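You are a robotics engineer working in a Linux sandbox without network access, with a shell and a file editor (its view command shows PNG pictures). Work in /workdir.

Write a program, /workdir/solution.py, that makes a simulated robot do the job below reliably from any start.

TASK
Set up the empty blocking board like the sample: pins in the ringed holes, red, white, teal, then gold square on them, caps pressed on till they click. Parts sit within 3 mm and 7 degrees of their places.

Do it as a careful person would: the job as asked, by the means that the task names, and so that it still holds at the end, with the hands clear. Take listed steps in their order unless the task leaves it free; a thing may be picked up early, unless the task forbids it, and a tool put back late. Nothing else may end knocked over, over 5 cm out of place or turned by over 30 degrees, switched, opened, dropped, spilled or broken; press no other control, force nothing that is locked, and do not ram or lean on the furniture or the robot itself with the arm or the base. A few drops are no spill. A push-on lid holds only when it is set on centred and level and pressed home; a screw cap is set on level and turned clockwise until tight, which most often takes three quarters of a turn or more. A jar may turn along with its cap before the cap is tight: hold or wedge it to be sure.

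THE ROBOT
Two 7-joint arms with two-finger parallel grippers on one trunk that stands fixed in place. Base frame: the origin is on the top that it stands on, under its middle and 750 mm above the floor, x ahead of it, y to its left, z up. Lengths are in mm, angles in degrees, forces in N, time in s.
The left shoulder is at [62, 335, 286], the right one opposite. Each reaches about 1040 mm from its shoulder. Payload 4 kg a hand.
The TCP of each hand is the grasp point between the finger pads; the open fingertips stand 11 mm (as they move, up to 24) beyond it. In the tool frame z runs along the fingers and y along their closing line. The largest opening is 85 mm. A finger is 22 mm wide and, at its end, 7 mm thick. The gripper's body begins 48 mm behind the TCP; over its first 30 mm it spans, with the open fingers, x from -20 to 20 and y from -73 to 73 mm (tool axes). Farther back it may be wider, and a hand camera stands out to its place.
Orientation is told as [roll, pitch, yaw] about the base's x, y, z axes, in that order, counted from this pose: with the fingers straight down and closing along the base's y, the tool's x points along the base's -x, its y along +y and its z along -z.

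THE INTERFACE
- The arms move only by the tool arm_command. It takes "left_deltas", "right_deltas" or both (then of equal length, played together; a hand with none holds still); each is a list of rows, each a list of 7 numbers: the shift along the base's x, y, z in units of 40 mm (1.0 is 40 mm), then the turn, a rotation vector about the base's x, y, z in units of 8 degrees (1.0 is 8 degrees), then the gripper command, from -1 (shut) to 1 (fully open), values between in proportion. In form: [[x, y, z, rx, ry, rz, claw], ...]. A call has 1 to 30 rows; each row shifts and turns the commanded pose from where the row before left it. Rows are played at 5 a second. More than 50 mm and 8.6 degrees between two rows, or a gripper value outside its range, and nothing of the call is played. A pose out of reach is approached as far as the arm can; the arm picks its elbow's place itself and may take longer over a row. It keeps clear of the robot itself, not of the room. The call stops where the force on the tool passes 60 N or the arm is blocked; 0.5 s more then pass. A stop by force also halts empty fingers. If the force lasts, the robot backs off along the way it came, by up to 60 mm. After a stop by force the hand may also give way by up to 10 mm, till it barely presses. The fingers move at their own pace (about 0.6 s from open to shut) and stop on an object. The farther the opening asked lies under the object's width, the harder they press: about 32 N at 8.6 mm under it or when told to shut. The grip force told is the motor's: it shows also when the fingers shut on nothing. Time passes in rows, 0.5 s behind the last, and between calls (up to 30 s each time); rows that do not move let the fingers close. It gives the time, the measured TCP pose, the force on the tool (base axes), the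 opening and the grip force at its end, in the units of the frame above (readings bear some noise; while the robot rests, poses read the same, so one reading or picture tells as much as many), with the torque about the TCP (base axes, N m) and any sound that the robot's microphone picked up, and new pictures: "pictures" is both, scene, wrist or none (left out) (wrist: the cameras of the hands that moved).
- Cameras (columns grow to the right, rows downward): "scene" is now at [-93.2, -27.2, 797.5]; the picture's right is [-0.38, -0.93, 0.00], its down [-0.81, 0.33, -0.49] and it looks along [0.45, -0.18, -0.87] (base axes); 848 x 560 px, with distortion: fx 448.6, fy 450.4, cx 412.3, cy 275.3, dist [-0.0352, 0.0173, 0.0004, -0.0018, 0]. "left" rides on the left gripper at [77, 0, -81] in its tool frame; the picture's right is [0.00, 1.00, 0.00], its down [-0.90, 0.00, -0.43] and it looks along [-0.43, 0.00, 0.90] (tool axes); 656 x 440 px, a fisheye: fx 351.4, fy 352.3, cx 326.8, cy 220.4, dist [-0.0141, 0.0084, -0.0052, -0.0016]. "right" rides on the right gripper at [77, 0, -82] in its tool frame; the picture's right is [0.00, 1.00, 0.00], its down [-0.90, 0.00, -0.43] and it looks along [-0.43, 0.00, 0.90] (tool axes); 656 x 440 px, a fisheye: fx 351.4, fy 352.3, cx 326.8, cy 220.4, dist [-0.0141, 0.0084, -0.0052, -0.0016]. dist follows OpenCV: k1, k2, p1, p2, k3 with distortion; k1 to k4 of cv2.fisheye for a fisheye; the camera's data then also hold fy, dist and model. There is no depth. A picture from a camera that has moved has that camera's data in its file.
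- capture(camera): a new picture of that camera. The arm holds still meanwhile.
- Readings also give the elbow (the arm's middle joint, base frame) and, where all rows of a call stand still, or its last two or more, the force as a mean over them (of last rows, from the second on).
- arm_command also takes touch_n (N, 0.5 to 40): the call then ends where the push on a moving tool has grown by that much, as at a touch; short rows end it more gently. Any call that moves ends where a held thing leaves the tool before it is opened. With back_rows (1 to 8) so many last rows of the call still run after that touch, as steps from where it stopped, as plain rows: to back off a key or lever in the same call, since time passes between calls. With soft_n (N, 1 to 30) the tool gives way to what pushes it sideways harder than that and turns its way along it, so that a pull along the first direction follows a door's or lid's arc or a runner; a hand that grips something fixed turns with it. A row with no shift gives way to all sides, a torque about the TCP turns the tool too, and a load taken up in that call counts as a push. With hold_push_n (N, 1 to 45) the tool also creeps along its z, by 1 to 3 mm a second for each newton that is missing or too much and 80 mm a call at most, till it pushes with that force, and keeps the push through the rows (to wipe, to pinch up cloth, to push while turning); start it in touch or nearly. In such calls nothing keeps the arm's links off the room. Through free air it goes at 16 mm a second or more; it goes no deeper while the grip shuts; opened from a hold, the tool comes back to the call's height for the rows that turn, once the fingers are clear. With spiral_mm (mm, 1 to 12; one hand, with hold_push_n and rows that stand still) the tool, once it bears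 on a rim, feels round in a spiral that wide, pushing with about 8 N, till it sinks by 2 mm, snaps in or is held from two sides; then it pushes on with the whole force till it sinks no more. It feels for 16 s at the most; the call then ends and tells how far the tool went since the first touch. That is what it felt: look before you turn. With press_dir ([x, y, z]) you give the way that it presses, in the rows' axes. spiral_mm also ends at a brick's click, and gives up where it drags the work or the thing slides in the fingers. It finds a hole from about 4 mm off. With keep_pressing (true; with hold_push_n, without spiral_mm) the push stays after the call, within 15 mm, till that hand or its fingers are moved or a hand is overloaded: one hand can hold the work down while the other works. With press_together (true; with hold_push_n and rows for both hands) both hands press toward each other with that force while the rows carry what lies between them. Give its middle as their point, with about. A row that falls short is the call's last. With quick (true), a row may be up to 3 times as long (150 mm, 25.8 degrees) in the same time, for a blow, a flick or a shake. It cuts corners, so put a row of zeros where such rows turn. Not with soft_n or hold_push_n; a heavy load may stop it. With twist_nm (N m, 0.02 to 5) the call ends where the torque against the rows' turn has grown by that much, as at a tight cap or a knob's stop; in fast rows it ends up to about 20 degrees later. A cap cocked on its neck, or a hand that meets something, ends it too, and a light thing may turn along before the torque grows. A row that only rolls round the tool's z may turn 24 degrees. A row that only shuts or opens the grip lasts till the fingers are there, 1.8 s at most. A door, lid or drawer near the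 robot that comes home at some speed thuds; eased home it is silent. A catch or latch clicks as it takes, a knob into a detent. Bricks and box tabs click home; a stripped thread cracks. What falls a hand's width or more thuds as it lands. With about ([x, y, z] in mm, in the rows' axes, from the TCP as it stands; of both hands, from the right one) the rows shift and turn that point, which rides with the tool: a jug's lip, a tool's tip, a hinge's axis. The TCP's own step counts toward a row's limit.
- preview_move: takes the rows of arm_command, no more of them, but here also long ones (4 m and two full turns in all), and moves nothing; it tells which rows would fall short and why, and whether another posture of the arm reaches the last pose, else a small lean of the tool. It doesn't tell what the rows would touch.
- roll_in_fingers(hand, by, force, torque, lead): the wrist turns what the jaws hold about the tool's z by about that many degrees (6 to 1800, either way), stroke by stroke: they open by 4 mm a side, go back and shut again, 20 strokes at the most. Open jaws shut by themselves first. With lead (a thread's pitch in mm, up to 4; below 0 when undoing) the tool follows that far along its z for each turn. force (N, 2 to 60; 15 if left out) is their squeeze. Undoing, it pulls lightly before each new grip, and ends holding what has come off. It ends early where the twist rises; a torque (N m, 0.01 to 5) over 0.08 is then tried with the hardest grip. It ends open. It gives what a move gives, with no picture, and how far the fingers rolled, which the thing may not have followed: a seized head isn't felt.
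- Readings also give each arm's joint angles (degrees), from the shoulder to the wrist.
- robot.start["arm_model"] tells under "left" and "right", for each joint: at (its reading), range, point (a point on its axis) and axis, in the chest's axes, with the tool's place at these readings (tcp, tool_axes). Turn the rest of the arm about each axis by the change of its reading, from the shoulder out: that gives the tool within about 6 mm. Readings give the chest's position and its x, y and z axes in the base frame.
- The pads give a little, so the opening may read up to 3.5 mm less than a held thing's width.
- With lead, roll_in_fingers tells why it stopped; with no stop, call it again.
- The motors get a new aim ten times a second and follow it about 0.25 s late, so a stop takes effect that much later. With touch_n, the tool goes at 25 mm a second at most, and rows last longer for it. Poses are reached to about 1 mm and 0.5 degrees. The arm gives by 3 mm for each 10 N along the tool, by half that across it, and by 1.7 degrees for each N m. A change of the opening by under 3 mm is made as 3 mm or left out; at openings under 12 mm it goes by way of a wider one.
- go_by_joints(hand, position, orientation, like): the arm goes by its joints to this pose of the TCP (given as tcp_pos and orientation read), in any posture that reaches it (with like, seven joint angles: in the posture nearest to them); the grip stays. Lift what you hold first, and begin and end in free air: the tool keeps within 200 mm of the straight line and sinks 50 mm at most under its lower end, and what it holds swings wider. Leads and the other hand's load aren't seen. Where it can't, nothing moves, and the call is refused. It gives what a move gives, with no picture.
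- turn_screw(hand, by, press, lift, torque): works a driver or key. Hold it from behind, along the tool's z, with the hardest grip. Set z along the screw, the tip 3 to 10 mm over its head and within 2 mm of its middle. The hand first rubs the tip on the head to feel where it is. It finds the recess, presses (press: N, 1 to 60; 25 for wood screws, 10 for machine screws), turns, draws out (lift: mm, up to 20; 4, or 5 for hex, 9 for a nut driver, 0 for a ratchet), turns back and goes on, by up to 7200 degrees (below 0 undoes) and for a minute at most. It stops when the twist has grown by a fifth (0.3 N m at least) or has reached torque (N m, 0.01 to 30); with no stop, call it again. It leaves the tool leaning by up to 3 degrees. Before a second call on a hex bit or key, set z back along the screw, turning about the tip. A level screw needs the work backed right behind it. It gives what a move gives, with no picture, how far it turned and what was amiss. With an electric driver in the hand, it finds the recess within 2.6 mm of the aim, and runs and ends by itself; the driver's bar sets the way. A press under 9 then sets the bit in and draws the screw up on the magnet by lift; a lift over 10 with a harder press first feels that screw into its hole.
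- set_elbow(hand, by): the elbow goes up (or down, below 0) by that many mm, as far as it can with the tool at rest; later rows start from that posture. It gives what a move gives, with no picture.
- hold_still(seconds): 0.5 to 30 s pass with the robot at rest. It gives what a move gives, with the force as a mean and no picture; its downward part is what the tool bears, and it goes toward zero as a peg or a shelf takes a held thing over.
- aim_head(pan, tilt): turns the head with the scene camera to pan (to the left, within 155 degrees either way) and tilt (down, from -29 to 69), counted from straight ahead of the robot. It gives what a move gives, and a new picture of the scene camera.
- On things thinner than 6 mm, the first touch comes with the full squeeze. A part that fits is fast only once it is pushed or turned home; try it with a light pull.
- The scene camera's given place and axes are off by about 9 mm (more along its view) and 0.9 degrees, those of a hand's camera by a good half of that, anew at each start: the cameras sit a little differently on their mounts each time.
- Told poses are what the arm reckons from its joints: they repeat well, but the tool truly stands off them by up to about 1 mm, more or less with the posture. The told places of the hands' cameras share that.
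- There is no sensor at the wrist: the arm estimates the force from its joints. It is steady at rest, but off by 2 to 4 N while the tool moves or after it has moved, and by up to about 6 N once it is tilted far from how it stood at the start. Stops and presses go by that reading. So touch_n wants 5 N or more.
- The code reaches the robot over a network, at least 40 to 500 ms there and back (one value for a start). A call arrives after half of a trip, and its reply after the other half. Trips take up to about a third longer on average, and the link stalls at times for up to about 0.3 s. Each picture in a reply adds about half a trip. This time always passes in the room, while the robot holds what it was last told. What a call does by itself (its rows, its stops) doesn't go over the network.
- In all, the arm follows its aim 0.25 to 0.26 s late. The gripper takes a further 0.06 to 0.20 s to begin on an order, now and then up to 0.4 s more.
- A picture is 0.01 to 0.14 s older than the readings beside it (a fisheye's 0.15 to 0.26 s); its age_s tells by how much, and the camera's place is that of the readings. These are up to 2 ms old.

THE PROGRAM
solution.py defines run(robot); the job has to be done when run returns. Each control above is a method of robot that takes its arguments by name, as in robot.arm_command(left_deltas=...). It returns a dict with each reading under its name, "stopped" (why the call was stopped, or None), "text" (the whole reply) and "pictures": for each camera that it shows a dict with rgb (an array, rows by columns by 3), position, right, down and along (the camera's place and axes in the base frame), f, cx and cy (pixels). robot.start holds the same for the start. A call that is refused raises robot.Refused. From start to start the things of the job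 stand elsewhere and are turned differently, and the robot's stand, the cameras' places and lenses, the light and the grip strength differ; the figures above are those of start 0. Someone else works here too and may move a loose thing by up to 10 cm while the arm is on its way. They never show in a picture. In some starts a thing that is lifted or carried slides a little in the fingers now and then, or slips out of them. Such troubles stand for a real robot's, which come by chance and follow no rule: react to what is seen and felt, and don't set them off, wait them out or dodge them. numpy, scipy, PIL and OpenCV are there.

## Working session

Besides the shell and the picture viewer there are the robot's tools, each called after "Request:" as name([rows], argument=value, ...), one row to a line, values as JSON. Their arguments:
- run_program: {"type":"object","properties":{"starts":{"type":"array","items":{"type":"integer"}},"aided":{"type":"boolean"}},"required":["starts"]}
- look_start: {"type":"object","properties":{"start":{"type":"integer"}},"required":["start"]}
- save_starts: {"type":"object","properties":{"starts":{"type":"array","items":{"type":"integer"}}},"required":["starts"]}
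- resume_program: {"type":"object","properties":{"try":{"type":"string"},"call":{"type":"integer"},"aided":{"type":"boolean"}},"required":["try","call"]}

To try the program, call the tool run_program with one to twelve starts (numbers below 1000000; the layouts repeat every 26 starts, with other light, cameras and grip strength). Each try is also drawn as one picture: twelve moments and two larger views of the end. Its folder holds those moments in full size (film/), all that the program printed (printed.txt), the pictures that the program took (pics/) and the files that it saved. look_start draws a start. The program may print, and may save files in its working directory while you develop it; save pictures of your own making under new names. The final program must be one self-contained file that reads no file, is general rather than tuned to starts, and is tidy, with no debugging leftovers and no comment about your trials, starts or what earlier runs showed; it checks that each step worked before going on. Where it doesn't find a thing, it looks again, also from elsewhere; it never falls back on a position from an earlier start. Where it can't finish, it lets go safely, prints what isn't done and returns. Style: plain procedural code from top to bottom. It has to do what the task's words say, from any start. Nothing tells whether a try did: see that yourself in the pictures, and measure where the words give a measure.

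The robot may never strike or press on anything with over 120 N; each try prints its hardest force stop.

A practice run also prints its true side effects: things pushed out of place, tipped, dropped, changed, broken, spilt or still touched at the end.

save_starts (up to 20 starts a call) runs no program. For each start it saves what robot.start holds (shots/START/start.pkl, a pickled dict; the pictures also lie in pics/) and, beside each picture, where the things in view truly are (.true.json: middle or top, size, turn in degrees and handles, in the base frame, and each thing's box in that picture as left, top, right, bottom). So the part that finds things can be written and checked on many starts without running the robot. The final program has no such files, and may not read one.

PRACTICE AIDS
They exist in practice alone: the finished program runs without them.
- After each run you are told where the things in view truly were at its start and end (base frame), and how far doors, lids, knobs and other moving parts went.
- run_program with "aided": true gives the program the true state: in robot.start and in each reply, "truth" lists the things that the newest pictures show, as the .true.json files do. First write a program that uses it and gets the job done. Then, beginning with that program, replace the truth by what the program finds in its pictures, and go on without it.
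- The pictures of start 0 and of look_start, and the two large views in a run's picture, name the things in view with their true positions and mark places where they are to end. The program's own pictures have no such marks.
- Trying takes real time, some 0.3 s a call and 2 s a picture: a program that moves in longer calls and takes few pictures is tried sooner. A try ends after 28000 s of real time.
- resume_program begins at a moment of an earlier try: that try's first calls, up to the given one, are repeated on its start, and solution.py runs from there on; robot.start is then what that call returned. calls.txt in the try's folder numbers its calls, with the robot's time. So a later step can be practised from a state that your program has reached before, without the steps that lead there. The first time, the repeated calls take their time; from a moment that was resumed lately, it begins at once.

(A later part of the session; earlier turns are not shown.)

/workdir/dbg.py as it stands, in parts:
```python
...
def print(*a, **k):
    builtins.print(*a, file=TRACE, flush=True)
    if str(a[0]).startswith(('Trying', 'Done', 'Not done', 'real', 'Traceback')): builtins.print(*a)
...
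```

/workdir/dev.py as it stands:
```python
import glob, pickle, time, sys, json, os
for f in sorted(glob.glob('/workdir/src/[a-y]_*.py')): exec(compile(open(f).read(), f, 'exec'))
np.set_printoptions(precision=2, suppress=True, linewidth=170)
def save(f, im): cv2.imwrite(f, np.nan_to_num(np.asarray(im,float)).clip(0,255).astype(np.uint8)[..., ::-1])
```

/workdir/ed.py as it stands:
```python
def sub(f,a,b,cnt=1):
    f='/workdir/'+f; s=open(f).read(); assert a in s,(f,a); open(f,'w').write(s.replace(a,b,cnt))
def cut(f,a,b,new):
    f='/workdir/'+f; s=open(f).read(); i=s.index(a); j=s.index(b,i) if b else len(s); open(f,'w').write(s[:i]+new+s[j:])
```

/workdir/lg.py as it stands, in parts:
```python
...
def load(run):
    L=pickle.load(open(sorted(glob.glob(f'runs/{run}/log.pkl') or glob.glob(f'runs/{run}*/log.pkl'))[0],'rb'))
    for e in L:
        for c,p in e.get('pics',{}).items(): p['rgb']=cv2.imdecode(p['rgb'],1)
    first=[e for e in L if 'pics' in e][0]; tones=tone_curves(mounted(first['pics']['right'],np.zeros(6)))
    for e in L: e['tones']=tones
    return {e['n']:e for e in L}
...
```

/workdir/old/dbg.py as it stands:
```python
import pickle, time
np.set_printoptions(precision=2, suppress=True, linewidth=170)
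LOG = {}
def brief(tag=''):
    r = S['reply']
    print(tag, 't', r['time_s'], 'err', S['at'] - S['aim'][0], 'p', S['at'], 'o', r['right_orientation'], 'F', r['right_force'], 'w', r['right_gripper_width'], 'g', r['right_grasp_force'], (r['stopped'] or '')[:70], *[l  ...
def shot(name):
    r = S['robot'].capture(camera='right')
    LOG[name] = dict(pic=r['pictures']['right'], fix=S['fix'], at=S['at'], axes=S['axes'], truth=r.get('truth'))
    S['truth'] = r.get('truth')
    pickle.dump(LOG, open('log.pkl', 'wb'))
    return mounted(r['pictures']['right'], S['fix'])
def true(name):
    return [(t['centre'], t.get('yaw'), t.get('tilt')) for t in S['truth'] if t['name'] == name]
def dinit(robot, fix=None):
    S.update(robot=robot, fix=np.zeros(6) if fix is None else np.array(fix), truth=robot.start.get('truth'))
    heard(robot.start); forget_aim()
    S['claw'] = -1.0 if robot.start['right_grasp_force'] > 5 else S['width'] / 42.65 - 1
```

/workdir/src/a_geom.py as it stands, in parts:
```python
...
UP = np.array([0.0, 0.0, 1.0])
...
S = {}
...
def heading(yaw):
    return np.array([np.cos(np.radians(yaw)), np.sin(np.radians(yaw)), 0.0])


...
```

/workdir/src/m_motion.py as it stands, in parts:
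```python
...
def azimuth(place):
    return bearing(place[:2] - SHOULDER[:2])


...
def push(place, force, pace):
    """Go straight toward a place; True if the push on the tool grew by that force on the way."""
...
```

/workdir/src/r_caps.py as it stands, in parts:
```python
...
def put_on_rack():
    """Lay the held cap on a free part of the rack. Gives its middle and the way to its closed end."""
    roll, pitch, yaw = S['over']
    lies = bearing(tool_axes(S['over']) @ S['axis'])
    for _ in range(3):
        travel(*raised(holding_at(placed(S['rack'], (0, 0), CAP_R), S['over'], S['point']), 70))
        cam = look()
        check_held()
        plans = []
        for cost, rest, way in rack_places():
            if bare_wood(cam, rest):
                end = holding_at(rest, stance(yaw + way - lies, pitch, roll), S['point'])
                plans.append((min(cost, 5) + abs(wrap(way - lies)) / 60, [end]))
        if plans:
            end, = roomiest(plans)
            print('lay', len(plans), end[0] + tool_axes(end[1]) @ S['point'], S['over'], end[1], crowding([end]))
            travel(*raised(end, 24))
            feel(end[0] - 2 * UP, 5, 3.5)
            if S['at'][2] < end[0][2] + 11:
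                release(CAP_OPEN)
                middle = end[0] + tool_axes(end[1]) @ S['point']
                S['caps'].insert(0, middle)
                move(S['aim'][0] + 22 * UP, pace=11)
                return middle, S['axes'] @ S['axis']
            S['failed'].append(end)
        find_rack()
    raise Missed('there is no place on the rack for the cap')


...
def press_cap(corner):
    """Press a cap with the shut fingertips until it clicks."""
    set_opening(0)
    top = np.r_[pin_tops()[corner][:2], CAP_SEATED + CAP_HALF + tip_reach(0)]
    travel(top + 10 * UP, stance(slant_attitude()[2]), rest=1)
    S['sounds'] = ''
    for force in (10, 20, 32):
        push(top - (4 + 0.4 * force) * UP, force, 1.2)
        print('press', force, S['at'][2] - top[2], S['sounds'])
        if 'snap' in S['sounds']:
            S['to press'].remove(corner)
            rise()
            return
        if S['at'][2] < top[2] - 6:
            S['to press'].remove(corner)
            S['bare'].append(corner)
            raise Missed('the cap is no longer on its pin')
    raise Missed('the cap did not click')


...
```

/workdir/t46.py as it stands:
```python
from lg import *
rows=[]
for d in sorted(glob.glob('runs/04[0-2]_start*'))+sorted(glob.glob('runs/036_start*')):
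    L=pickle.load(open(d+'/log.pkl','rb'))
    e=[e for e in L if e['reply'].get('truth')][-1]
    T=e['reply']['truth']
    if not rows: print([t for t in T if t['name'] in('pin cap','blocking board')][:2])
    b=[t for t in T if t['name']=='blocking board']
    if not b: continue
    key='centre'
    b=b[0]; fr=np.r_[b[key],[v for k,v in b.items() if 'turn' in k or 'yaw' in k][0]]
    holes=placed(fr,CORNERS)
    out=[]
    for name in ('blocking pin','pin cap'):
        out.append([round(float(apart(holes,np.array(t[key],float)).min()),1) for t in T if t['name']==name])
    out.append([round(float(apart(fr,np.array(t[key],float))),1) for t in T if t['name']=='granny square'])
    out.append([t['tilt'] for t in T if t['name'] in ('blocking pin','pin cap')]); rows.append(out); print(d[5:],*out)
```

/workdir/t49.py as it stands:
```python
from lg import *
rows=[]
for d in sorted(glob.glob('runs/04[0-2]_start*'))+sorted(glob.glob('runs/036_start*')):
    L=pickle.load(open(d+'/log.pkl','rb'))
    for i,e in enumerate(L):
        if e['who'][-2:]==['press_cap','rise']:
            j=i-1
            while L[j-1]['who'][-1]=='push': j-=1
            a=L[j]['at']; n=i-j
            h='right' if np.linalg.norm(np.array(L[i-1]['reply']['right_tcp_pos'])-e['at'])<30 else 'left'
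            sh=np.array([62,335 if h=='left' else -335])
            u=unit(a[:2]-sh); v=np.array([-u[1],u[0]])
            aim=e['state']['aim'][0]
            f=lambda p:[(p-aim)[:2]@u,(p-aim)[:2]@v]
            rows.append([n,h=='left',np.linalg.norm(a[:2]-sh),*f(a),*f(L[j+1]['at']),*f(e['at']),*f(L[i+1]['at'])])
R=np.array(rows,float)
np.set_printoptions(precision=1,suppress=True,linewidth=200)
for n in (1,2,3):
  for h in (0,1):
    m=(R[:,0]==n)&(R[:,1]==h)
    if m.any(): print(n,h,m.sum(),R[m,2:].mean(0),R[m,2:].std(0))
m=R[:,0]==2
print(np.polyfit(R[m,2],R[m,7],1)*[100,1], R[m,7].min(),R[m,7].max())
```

```bash
cd /workdir && cat > p1.py <<'E'
from ed import *
sub('src/r_caps.py',"if S['at'][2] < end[0][2] + 11:","if S['at'][2] < end[0][2] + 13:")
sub('src/r_caps.py',"""        push(top - (4 + 0.4 * force) * UP, force, 1.2)
""","""        # Under load the arm yields away from its shoulder; aiming against that keeps the pin upright.
        push(top - (4 + 0.4 * force) * UP - 0.3 * (force - 7) * heading(azimuth(top)), force, 1.2)
""")
E
python p1.py; grep -n "^def heading" -A4 src/*.py; grep -n "^def play" -A32 src/m_motion.py; cat mk.sh; cat full.py; head -c 600 runs/039_start725/calls.txt
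```

```text
src/a_geom.py:35:def heading(yaw):
src/a_geom.py-36-    return np.array([np.cos(np.radians(yaw)), np.sin(np.radians(yaw)), 0.0])
src/a_geom.py-37-
src/a_geom.py-38-
src/a_geom.py-39-def bearing(vector):
106:def play(rows, **options):
107-    """Play rows on the working arm, under half a turn in each call; gives why it stopped, or None."""
108-    for first in range(0, len(rows), 21):
109-        try:
110-            reply = heard(S['robot'].arm_command(right_deltas=rows[first:first + 21], **options))
111-        except S['robot'].Refused:
112-            forget_aim()
113-            raise Stuck('a move was refused')
114-        if reply['stopped']:
115-            forget_aim()
116-            if S['held']:
117-                check_held()
118-            return reply['stopped']
119-    return None
120-
121-
122-def still_held():
123-    """Whether the jaws still hold what they took."""
124-    if S['held'] and not HELD_WIDTHS[S['held']][0] < S['width'] < HELD_WIDTHS[S['held']][1]:
125-        S.update(held=None, lost=S['at'], caps=[])
126-    return S['held'] is not None
127-
128-
129-def check_held():
130-    thing = S['held']
131-    if not still_held():
132-        raise Missed(f'the {thing} is not in the hand')
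133-
134-
135-def arrived(place, attitude):
136-    return np.linalg.norm(S['at'] - place) < 6 and np.abs(S['attitude'] - attitude).max() < 3
137-
138-
#!/bin/bash
# mk.sh exp.py : library + debug helpers + experiment
cat /workdir/src/[a-y]_*.py /workdir/dbg.py "$1" > /workdir/solution.py
run = logged(run)
1 3.3 s arm_command
2 10.7 s go_by_joints
3 11.2 s preview_move
4 11.4 s preview_move
5 14.4 s arm_command
6 14.6 s capture
7 16.3 s preview_move
8 16.5 s preview_move
9 18.9 s arm_command
10 19.1 s capture
11 20.8 s arm_command
12 25.7 s go_by_joints
13 27.4 s arm_command
14 27.7 s capture
15 28.2 s preview_move
16 31.8 s arm_command
17 32.0 s capture
18 32.5 s preview_move
19 35.1 s arm_command
20 35.3 s capture
21 35.9 s preview_move
22 39.0 s arm_command
23 39.3 s capture
24 39.8 s preview_move
25 42.2 s arm_command
26 42.4 s capture
27 43.0 s preview_move
28 47.1 s arm_command
29 47.3 s c
```

```bash
cd /workdir && ./mk.sh full.py && python -c "import ast;ast.parse(open('solution.py').read())"
```

```text
(no output)
```

Request:
run_program(starts=[721,1024,612,713], aided=true)

```text
start 721: the program ran to its end; ended at 698 s after 473 calls; force stops 0; side effects: none; picture: runs/043_start721/film.png
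truly, at the start (base frame, mm): blocking board middle [441.0, -250.0, 11.0], turned 139.0 degrees; blocking pin middle [536.0, -120.0, 36.0], turned 82.0 degrees; blocking pin middle [542.0, -75.0, 36.0], turned 82.0 degrees; blocking pin middle [549.0, -31.0, 36.0], turned 82.0 degrees; blocking pin middle [555.0, 14.0, 36.0], turned 82.0 degrees; granny square middle [189.0, -344.0, 19.0], turned 63.0 degrees; granny square middle [310.0, -303.0, 19.0], turned 63.0 degrees; granny square middle [270.0, -384.0, 19.0], turned 63.0 degrees; granny square middle [230.0, -263.0, 19.0], turned 63.0 degrees; pin cap middle [369.0, -85.0, 7.0], turned -32.0 degrees; pin cap middle [590.0, -171.0, 7.0], turned -40.0 degrees; pin cap middle [465.0, 25.0, 7.0], turned 178.0 degrees; pin cap middle [478.0, -157.0, 7.0], turned -131.0 degrees; rubber stamp middle [382.0, 28.0, 39.0], turned 45.0 degrees; zero key middle [260.0, -72.0, 25.0], slid to -0.0 (shut 0.0, open 2.0); count key middle [232.0, -100.0, 25.0], slid to -0.0 (shut 0.0, open 2.0)
truly, at the end (base frame, mm): blocking board middle [442.0, -251.0, 11.0], turned 139.0 degrees; blocking pin middle [469.0, -249.0, 38.0], turned 93.0 degrees; blocking pin middle [444.0, -277.0, 38.0], turned 81.0 degrees; blocking pin middle [441.0, -224.0, 38.0], turned 82.0 degrees; blocking pin middle [416.0, -252.0, 38.0], turned 82.0 degrees; granny square middle [442.0, -250.0, 25.0], turned -42.0 degrees; granny square middle [442.0, -250.0, 31.0], turned -41.0 degrees; granny square middle [442.0, -250.0, 37.0], turned 139.0 degrees; granny square middle [442.0, -251.0, 43.0], turned 138.0 degrees; pin cap middle [416.0, -252.0, 69.0], turned 137.0 degrees; pin cap middle [469.0, -249.0, 69.0], turned 129.0 degrees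; pin cap middle [441.0, -224.0, 69.0], turned 93.0 degrees; pin cap middle [444.0, -277.0, 69.0], turned 130.0 degrees; drying stand middle [250.0, -324.0, 8.0], turned 63.0 degrees; pin rack middle [546.0, -53.0, 10.0], turned 82.0 degrees; zero key middle [260.0, -72.0, 25.0], slid to -0.0 (shut 0.0, open 2.0)
truly, parts that move: zero key slides from 0 (shut) to 2 (open) mm: -0 at the start, -0 to -0 on the way, -0 at the end; count key slides from 0 (shut) to 2 (open) mm: -0 at the start, -0 to -0 on the way, -0 at the end; kitchen scale tare button slides from 0 (shut) to 2 (open) mm: -0 at the start, -0 to -0 on the way, -0 at the end; press lever turns from 0 (shut) to 65 (open) degrees: -0 at the start, -0 to -0 on the way, -0 at the end
Trying again: the pin had slid in the fingers.
Done: the board is set up like the sample.
real 1220

start 1024: the program ran to its end; ended at 635 s after 466 calls; force stops 0; side effects: none; picture: runs/043_start1024/film.png
truly, at the start (base frame, mm): blocking board middle [406.0, -210.0, 11.0], turned 136.0 degrees; blocking pin middle [477.0, -78.0, 36.0], turned 53.0 degrees; blocking pin middle [504.0, -42.0, 36.0], turned 53.0 degrees; blocking pin middle [531.0, -6.0, 36.0], turned 53.0 degrees; blocking pin middle [558.0, 30.0, 36.0], turned 53.0 degrees; granny square middle [219.0, -365.0, 19.0], turned 65.0 degrees; granny square middle [339.0, -321.0, 19.0], turned 65.0 degrees; granny square middle [301.0, -403.0, 19.0], turned 65.0 degrees; granny square middle [257.0, -283.0, 19.0], turned 65.0 degrees; pin cap middle [482.0, 46.0, 7.0], turned 58.0 degrees; pin cap middle [634.0, -25.0, 7.0], turned 60.0 degrees; pin cap middle [468.0, -148.0, 7.0], turned -81.0 degrees; pin cap middle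 [671.0, 62.0, 7.0], turned -14.0 degrees; rubber stamp middle [382.0, 28.0, 39.0], turned 45.0 degrees; kitchen scale middle [460.0, 219.0, 9.0], turned 45.0 degrees; kitchen scale tare button middle [559.0, 197.0, 19.0], slid to -0.0 (shut 0.0, open 2.0)
truly, at the end (base frame, mm): blocking board middle [406.0, -210.0, 11.0], turned 136.0 degrees; blocking pin middle [433.0, -209.0, 38.0], turned 55.0 degrees; blocking pin middle [407.0, -237.0, 38.0], turned 55.0 degrees; blocking pin middle [406.0, -183.0, 38.0], turned 54.0 degrees; blocking pin middle [380.0, -210.0, 38.0], turned 57.0 degrees; granny square middle [406.0, -210.0, 25.0], turned 46.0 degrees; granny square middle [407.0, -210.0, 31.0], turned 136.0 degrees; granny square middle [406.0, -211.0, 37.0], turned 136.0 degrees; granny square middle [406.0, -209.0, 43.0], turned 136.0 degrees; pin cap middle [433.0, -209.0, 69.0], turned 104.0 degrees; pin cap middle [380.0, -210.0, 69.0], turned 131.0 degrees; pin cap middle [407.0, -237.0, 69.0], turned 147.0 degrees; pin cap middle [406.0, -183.0, 70.0], turned 137.0 degrees; zero key middle [260.0, -72.0, 25.0], slid to -0.0 (shut 0.0, open 2.0); count key middle [232.0, -100.0, 25.0], slid to -0.0 (shut 0.0, open 2.0); drying stand middle [279.0, -343.0, 8.0], turned 65.0 degrees
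truly, parts that move: kitchen scale tare button slides from 0 (shut) to 2 (open) mm: -0 at the start, -0 to -0 on the way, -0 at the end; press lever turns from 0 (shut) to 65 (open) degrees: -0 at the start, -0 to -0 on the way, -0 at the end; zero key slides from 0 (shut) to 2 (open) mm: -0 at the start, -0 to -0 on the way, -0 at the end; count key slides from 0 (shut) to 2 (open) mm: -0 at the start, -0 to -0 on the way, -0 at the end
Done: the board is set up like the sample.
real 1101

start 612: the program ran to its end; ended at 714 s after 478 calls; force stops 0; side effects: none; picture: runs/043_start612/film.png
truly, at the start (base frame, mm): blocking board middle [387.0, -139.0, 11.0], turned -47.0 degrees; blocking pin middle [475.0, -22.0, 36.0], turned 41.0 degrees; blocking pin middle [509.0, 7.0, 36.0], turned 41.0 degrees; blocking pin middle [542.0, 37.0, 36.0], turned 41.0 degrees; blocking pin middle [576.0, 67.0, 36.0], turned 41.0 degrees; granny square middle [186.0, -360.0, 19.0], turned 49.0 degrees; granny square middle [313.0, -352.0, 19.0], turned 49.0 degrees; granny square middle [254.0, -419.0, 19.0], turned 49.0 degrees; granny square middle [246.0, -292.0, 19.0], turned 49.0 degrees; pin cap middle [573.0, -74.0, 7.0], turned -174.0 degrees; pin cap middle [514.0, -140.0, 7.0], turned -107.0 degrees; pin cap middle [552.0, -164.0, 7.0], turned -107.0 degrees; pin cap middle [431.0, -259.0, 7.0], turned -36.0 degrees; pin rack middle [525.0, 22.0, 10.0], turned 41.0 degrees; kitchen scale tare button middle [559.0, 197.0, 19.0], slid to -0.0 (shut 0.0, open 2.0); rubber stamp middle [382.0, 28.0, 39.0], turned 45.0 degrees
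truly, at the end (base frame, mm): blocking board middle [387.0, -140.0, 11.0], turned -47.0 degrees; blocking pin middle [386.0, -166.0, 38.0], turned 42.0 degrees; blocking pin middle [414.0, -141.0, 38.0], turned 41.0 degrees; blocking pin middle [360.0, -139.0, 38.0], turned 42.0 degrees; blocking pin middle [388.0, -113.0, 38.0], turned 41.0 degrees; granny square middle [388.0, -139.0, 25.0], turned 43.0 degrees; granny square middle [387.0, -139.0, 31.0], turned 43.0 degrees; granny square middle [388.0, -140.0, 37.0], turned 43.0 degrees; granny square middle [387.0, -139.0, 43.0], turned 43.0 degrees; pin cap middle [388.0, -113.0, 69.0], turned 116.0 degrees; pin cap middle [414.0, -141.0, 69.0], turned 115.0 degrees; pin cap middle [360.0, -139.0, 69.0], turned 115.0 degrees; pin cap middle [386.0, -166.0, 69.0], turned 152.0 degrees; zero key middle [260.0, -72.0, 25.0], slid to -0.0 (shut 0.0, open 2.0); count key middle [232.0, -100.0, 25.0], slid to -0.0 (shut 0.0, open 2.0); rubber stamp middle [382.0, 28.0, 39.0], turned 45.0 degrees
truly, parts that move: kitchen scale tare button slides from 0 (shut) to 2 (open) mm: -0 at the start, -0 to -0 on the way, -0 at the end; zero key slides from 0 (shut) to 2 (open) mm: -0 at the start, -0 to -0 on the way, -0 at the end; count key slides from 0 (shut) to 2 (open) mm: -0 at the start, -0 to -0 on the way, -0 at the end; press lever turns from 0 (shut) to 65 (open) degrees: -0 at the start, -0 to -0 on the way, -0 at the end
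Done: the board is set up like the sample.
real 1240

start 713: the program ran to its end; ended at 693 s after 462 calls; force stops 0; side effects: none; picture: runs/043_start713/film.png
truly, at the start (base frame, mm): blocking board middle [449.0, -255.0, 11.0], turned 65.0 degrees; blocking pin middle [490.0, -109.0, 36.0], turned 50.0 degrees; blocking pin middle [518.0, -75.0, 36.0], turned 50.0 degrees; blocking pin middle [547.0, -40.0, 36.0], turned 50.0 degrees; blocking pin middle [576.0, -6.0, 36.0], turned 50.0 degrees; granny square middle [230.0, -375.0, 19.0], turned 45.0 degrees; granny square middle [358.0, -376.0, 19.0], turned 45.0 degrees; granny square middle [294.0, -439.0, 19.0], turned 45.0 degrees; granny square middle [294.0, -312.0, 19.0], turned 45.0 degrees; pin cap middle [232.0, -176.0, 7.0], turned -85.0 degrees; pin cap middle [643.0, 91.0, 7.0], turned 146.0 degrees; pin cap middle [340.0, -154.0, 7.0], turned -55.0 degrees; pin cap middle [557.0, -226.0, 7.0], turned 130.0 degrees; rubber stamp middle [382.0, 28.0, 39.0], turned 45.0 degrees; zero key middle [260.0, -72.0, 25.0], slid to -0.0 (shut 0.0, open 2.0); count key middle [232.0, -100.0, 25.0], slid to -0.0 (shut 0.0, open 2.0)
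truly, at the end (base frame, mm): blocking board middle [449.0, -255.0, 11.0], turned 65.0 degrees; blocking pin middle [458.0, -280.0, 38.0], turned 50.0 degrees; blocking pin middle [475.0, -245.0, 38.0], turned 53.0 degrees; blocking pin middle [424.0, -264.0, 38.0], turned 50.0 degrees; blocking pin middle [440.0, -229.0, 38.0], turned 54.0 degrees; granny square middle [449.0, -254.0, 25.0], turned -24.0 degrees; granny square middle [449.0, -255.0, 31.0], turned 65.0 degrees; granny square middle [449.0, -255.0, 37.0], turned 155.0 degrees; granny square middle [449.0, -255.0, 43.0], turned -25.0 degrees; pin cap middle [424.0, -264.0, 69.0], turned 127.0 degrees; pin cap middle [440.0, -229.0, 69.0], turned 131.0 degrees; pin cap middle [475.0, -245.0, 69.0], turned 96.0 degrees; pin cap middle [458.0, -280.0, 69.0], turned 98.0 degrees; pin rack middle [533.0, -58.0, 10.0], turned 50.0 degrees; drying stand middle [294.0, -376.0, 8.0], turned 45.0 degrees; zero key middle [260.0, -72.0, 25.0], slid to -0.0 (shut 0.0, open 2.0)
truly, parts that move: zero key slides from 0 (shut) to 2 (open) mm: -0 at the start, -0 to -0 on the way, -0 at the end; count key slides from 0 (shut) to 2 (open) mm: -0 at the start, -0 to -0 on the way, -0 at the end; kitchen scale tare button slides from 0 (shut) to 2 (open) mm: -0 at the start, -0 to -0 on the way, -0 at the end; press lever turns from 0 (shut) to 65 (open) degrees: -0 at the start, -0 to -0 on the way, -0 at the end
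Done: the board is set up like the sample.
real 1258
```

```bash
cd /workdir && sed -i "s#^for d in .*#for d in sorted(glob.glob('runs/043_start*')):#" t49.py t46.py && python t49.py; python t46.py | tail -4 | cut -c1-200
cat > t50.py <<'E'
from lg import *
for d in sorted(glob.glob('runs/043_start*')):
    L=pickle.load(open(d+'/log.pkl','rb'))
    print(d[5:],[(max([t['tilt'] for t in e['reply'].get('truth',[]) if t['name']=='blocking pin'] or [-1])) for e in L if e['who'][-2:]==['press_cap','push']])
E
python t50.py
```

```text
2 0 15 [384.2   1.6  -0.1   1.5   0.3   1.2   0.1   0.    0. ] [22.8  1.1  0.4  1.2  0.5  0.9  0.5  0.4  0.4]
[ 1.1 -3.2] 0.03239033154998245 3.4511852526642905
043_start1024 [0.5, 0.5, 0.5, 1.0] [0.5, 1.0, 0.5, 0.5] [0.0, 1.0, 1.0, 1.0] [0, 0, 0, 0, 0, 0, 0, 0]
043_start612 [0.9, 0.2, 0.2, 0.2] [0.2, 0.2, 0.2, 0.9] [1.4, 1.0, 1.0, 1.0] [0, 0, 0, 0, 0, 0, 0, 0]
043_start713 [0.3, 1.1, 0.3, 0.8] [0.3, 0.8, 1.1, 0.3] [1.0, 0.0, 0.0, 0.0] [0, 0, 0, 0, 0, 0, 0, 0]
043_start721 [0.2, 0.8, 0.9, 1.2] [1.2, 0.2, 0.9, 0.8] [1.0, 1.0, 1.0, 0.0] [0, 0, 0, 0, 0, 0, 0, 0]
043_start1024 [0, 1, 1, 0, 0, 0]
043_start612 [1, 1, 1, 1, 0, 1, 1, 1]
043_start713 [1, 1, 1, 1, 0, 1, 1, 1]
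043_start721 [1, 1, 0, 1, 1, 0, 0, 0]
```

```bash
cd /workdir && python final.py && cp solution.py old/final_v11.py && rm -rf old/src_v11 && cp -r src old/src_v11 && wc -l solution.py && diff old/final_v10.py solution.py; grep -nE "open\(|pickle|truth|import " solution.py
```

```text
1961 lines; longest 131
["print(f'Trying again: {miss}.')", "print('Done: the board is set up like the sample.')", 'print(f"Not done: {\', \'.join(step[0] for step in steps)} ({miss}).")']
unused set()
1961 solution.py
1774c1774
<             if S['at'][2] < end[0][2] + 11:
---
>             if S['at'][2] < end[0][2] + 13:
1852c1852,1853
<         push(top - (4 + 0.4 * force) * UP, force, 1.2)
---
>         # Under load the arm yields away from its shoulder; aiming against that keeps the pin upright.
>         push(top - (4 + 0.4 * force) * UP - 0.3 * (force - 7) * heading(azimuth(top)), force, 1.2)
2:import cv2
3:import numpy as np
4:from scipy import ndimage
5:from scipy.optimize import least_squares
6:from scipy.spatial.transform import Rotation
```

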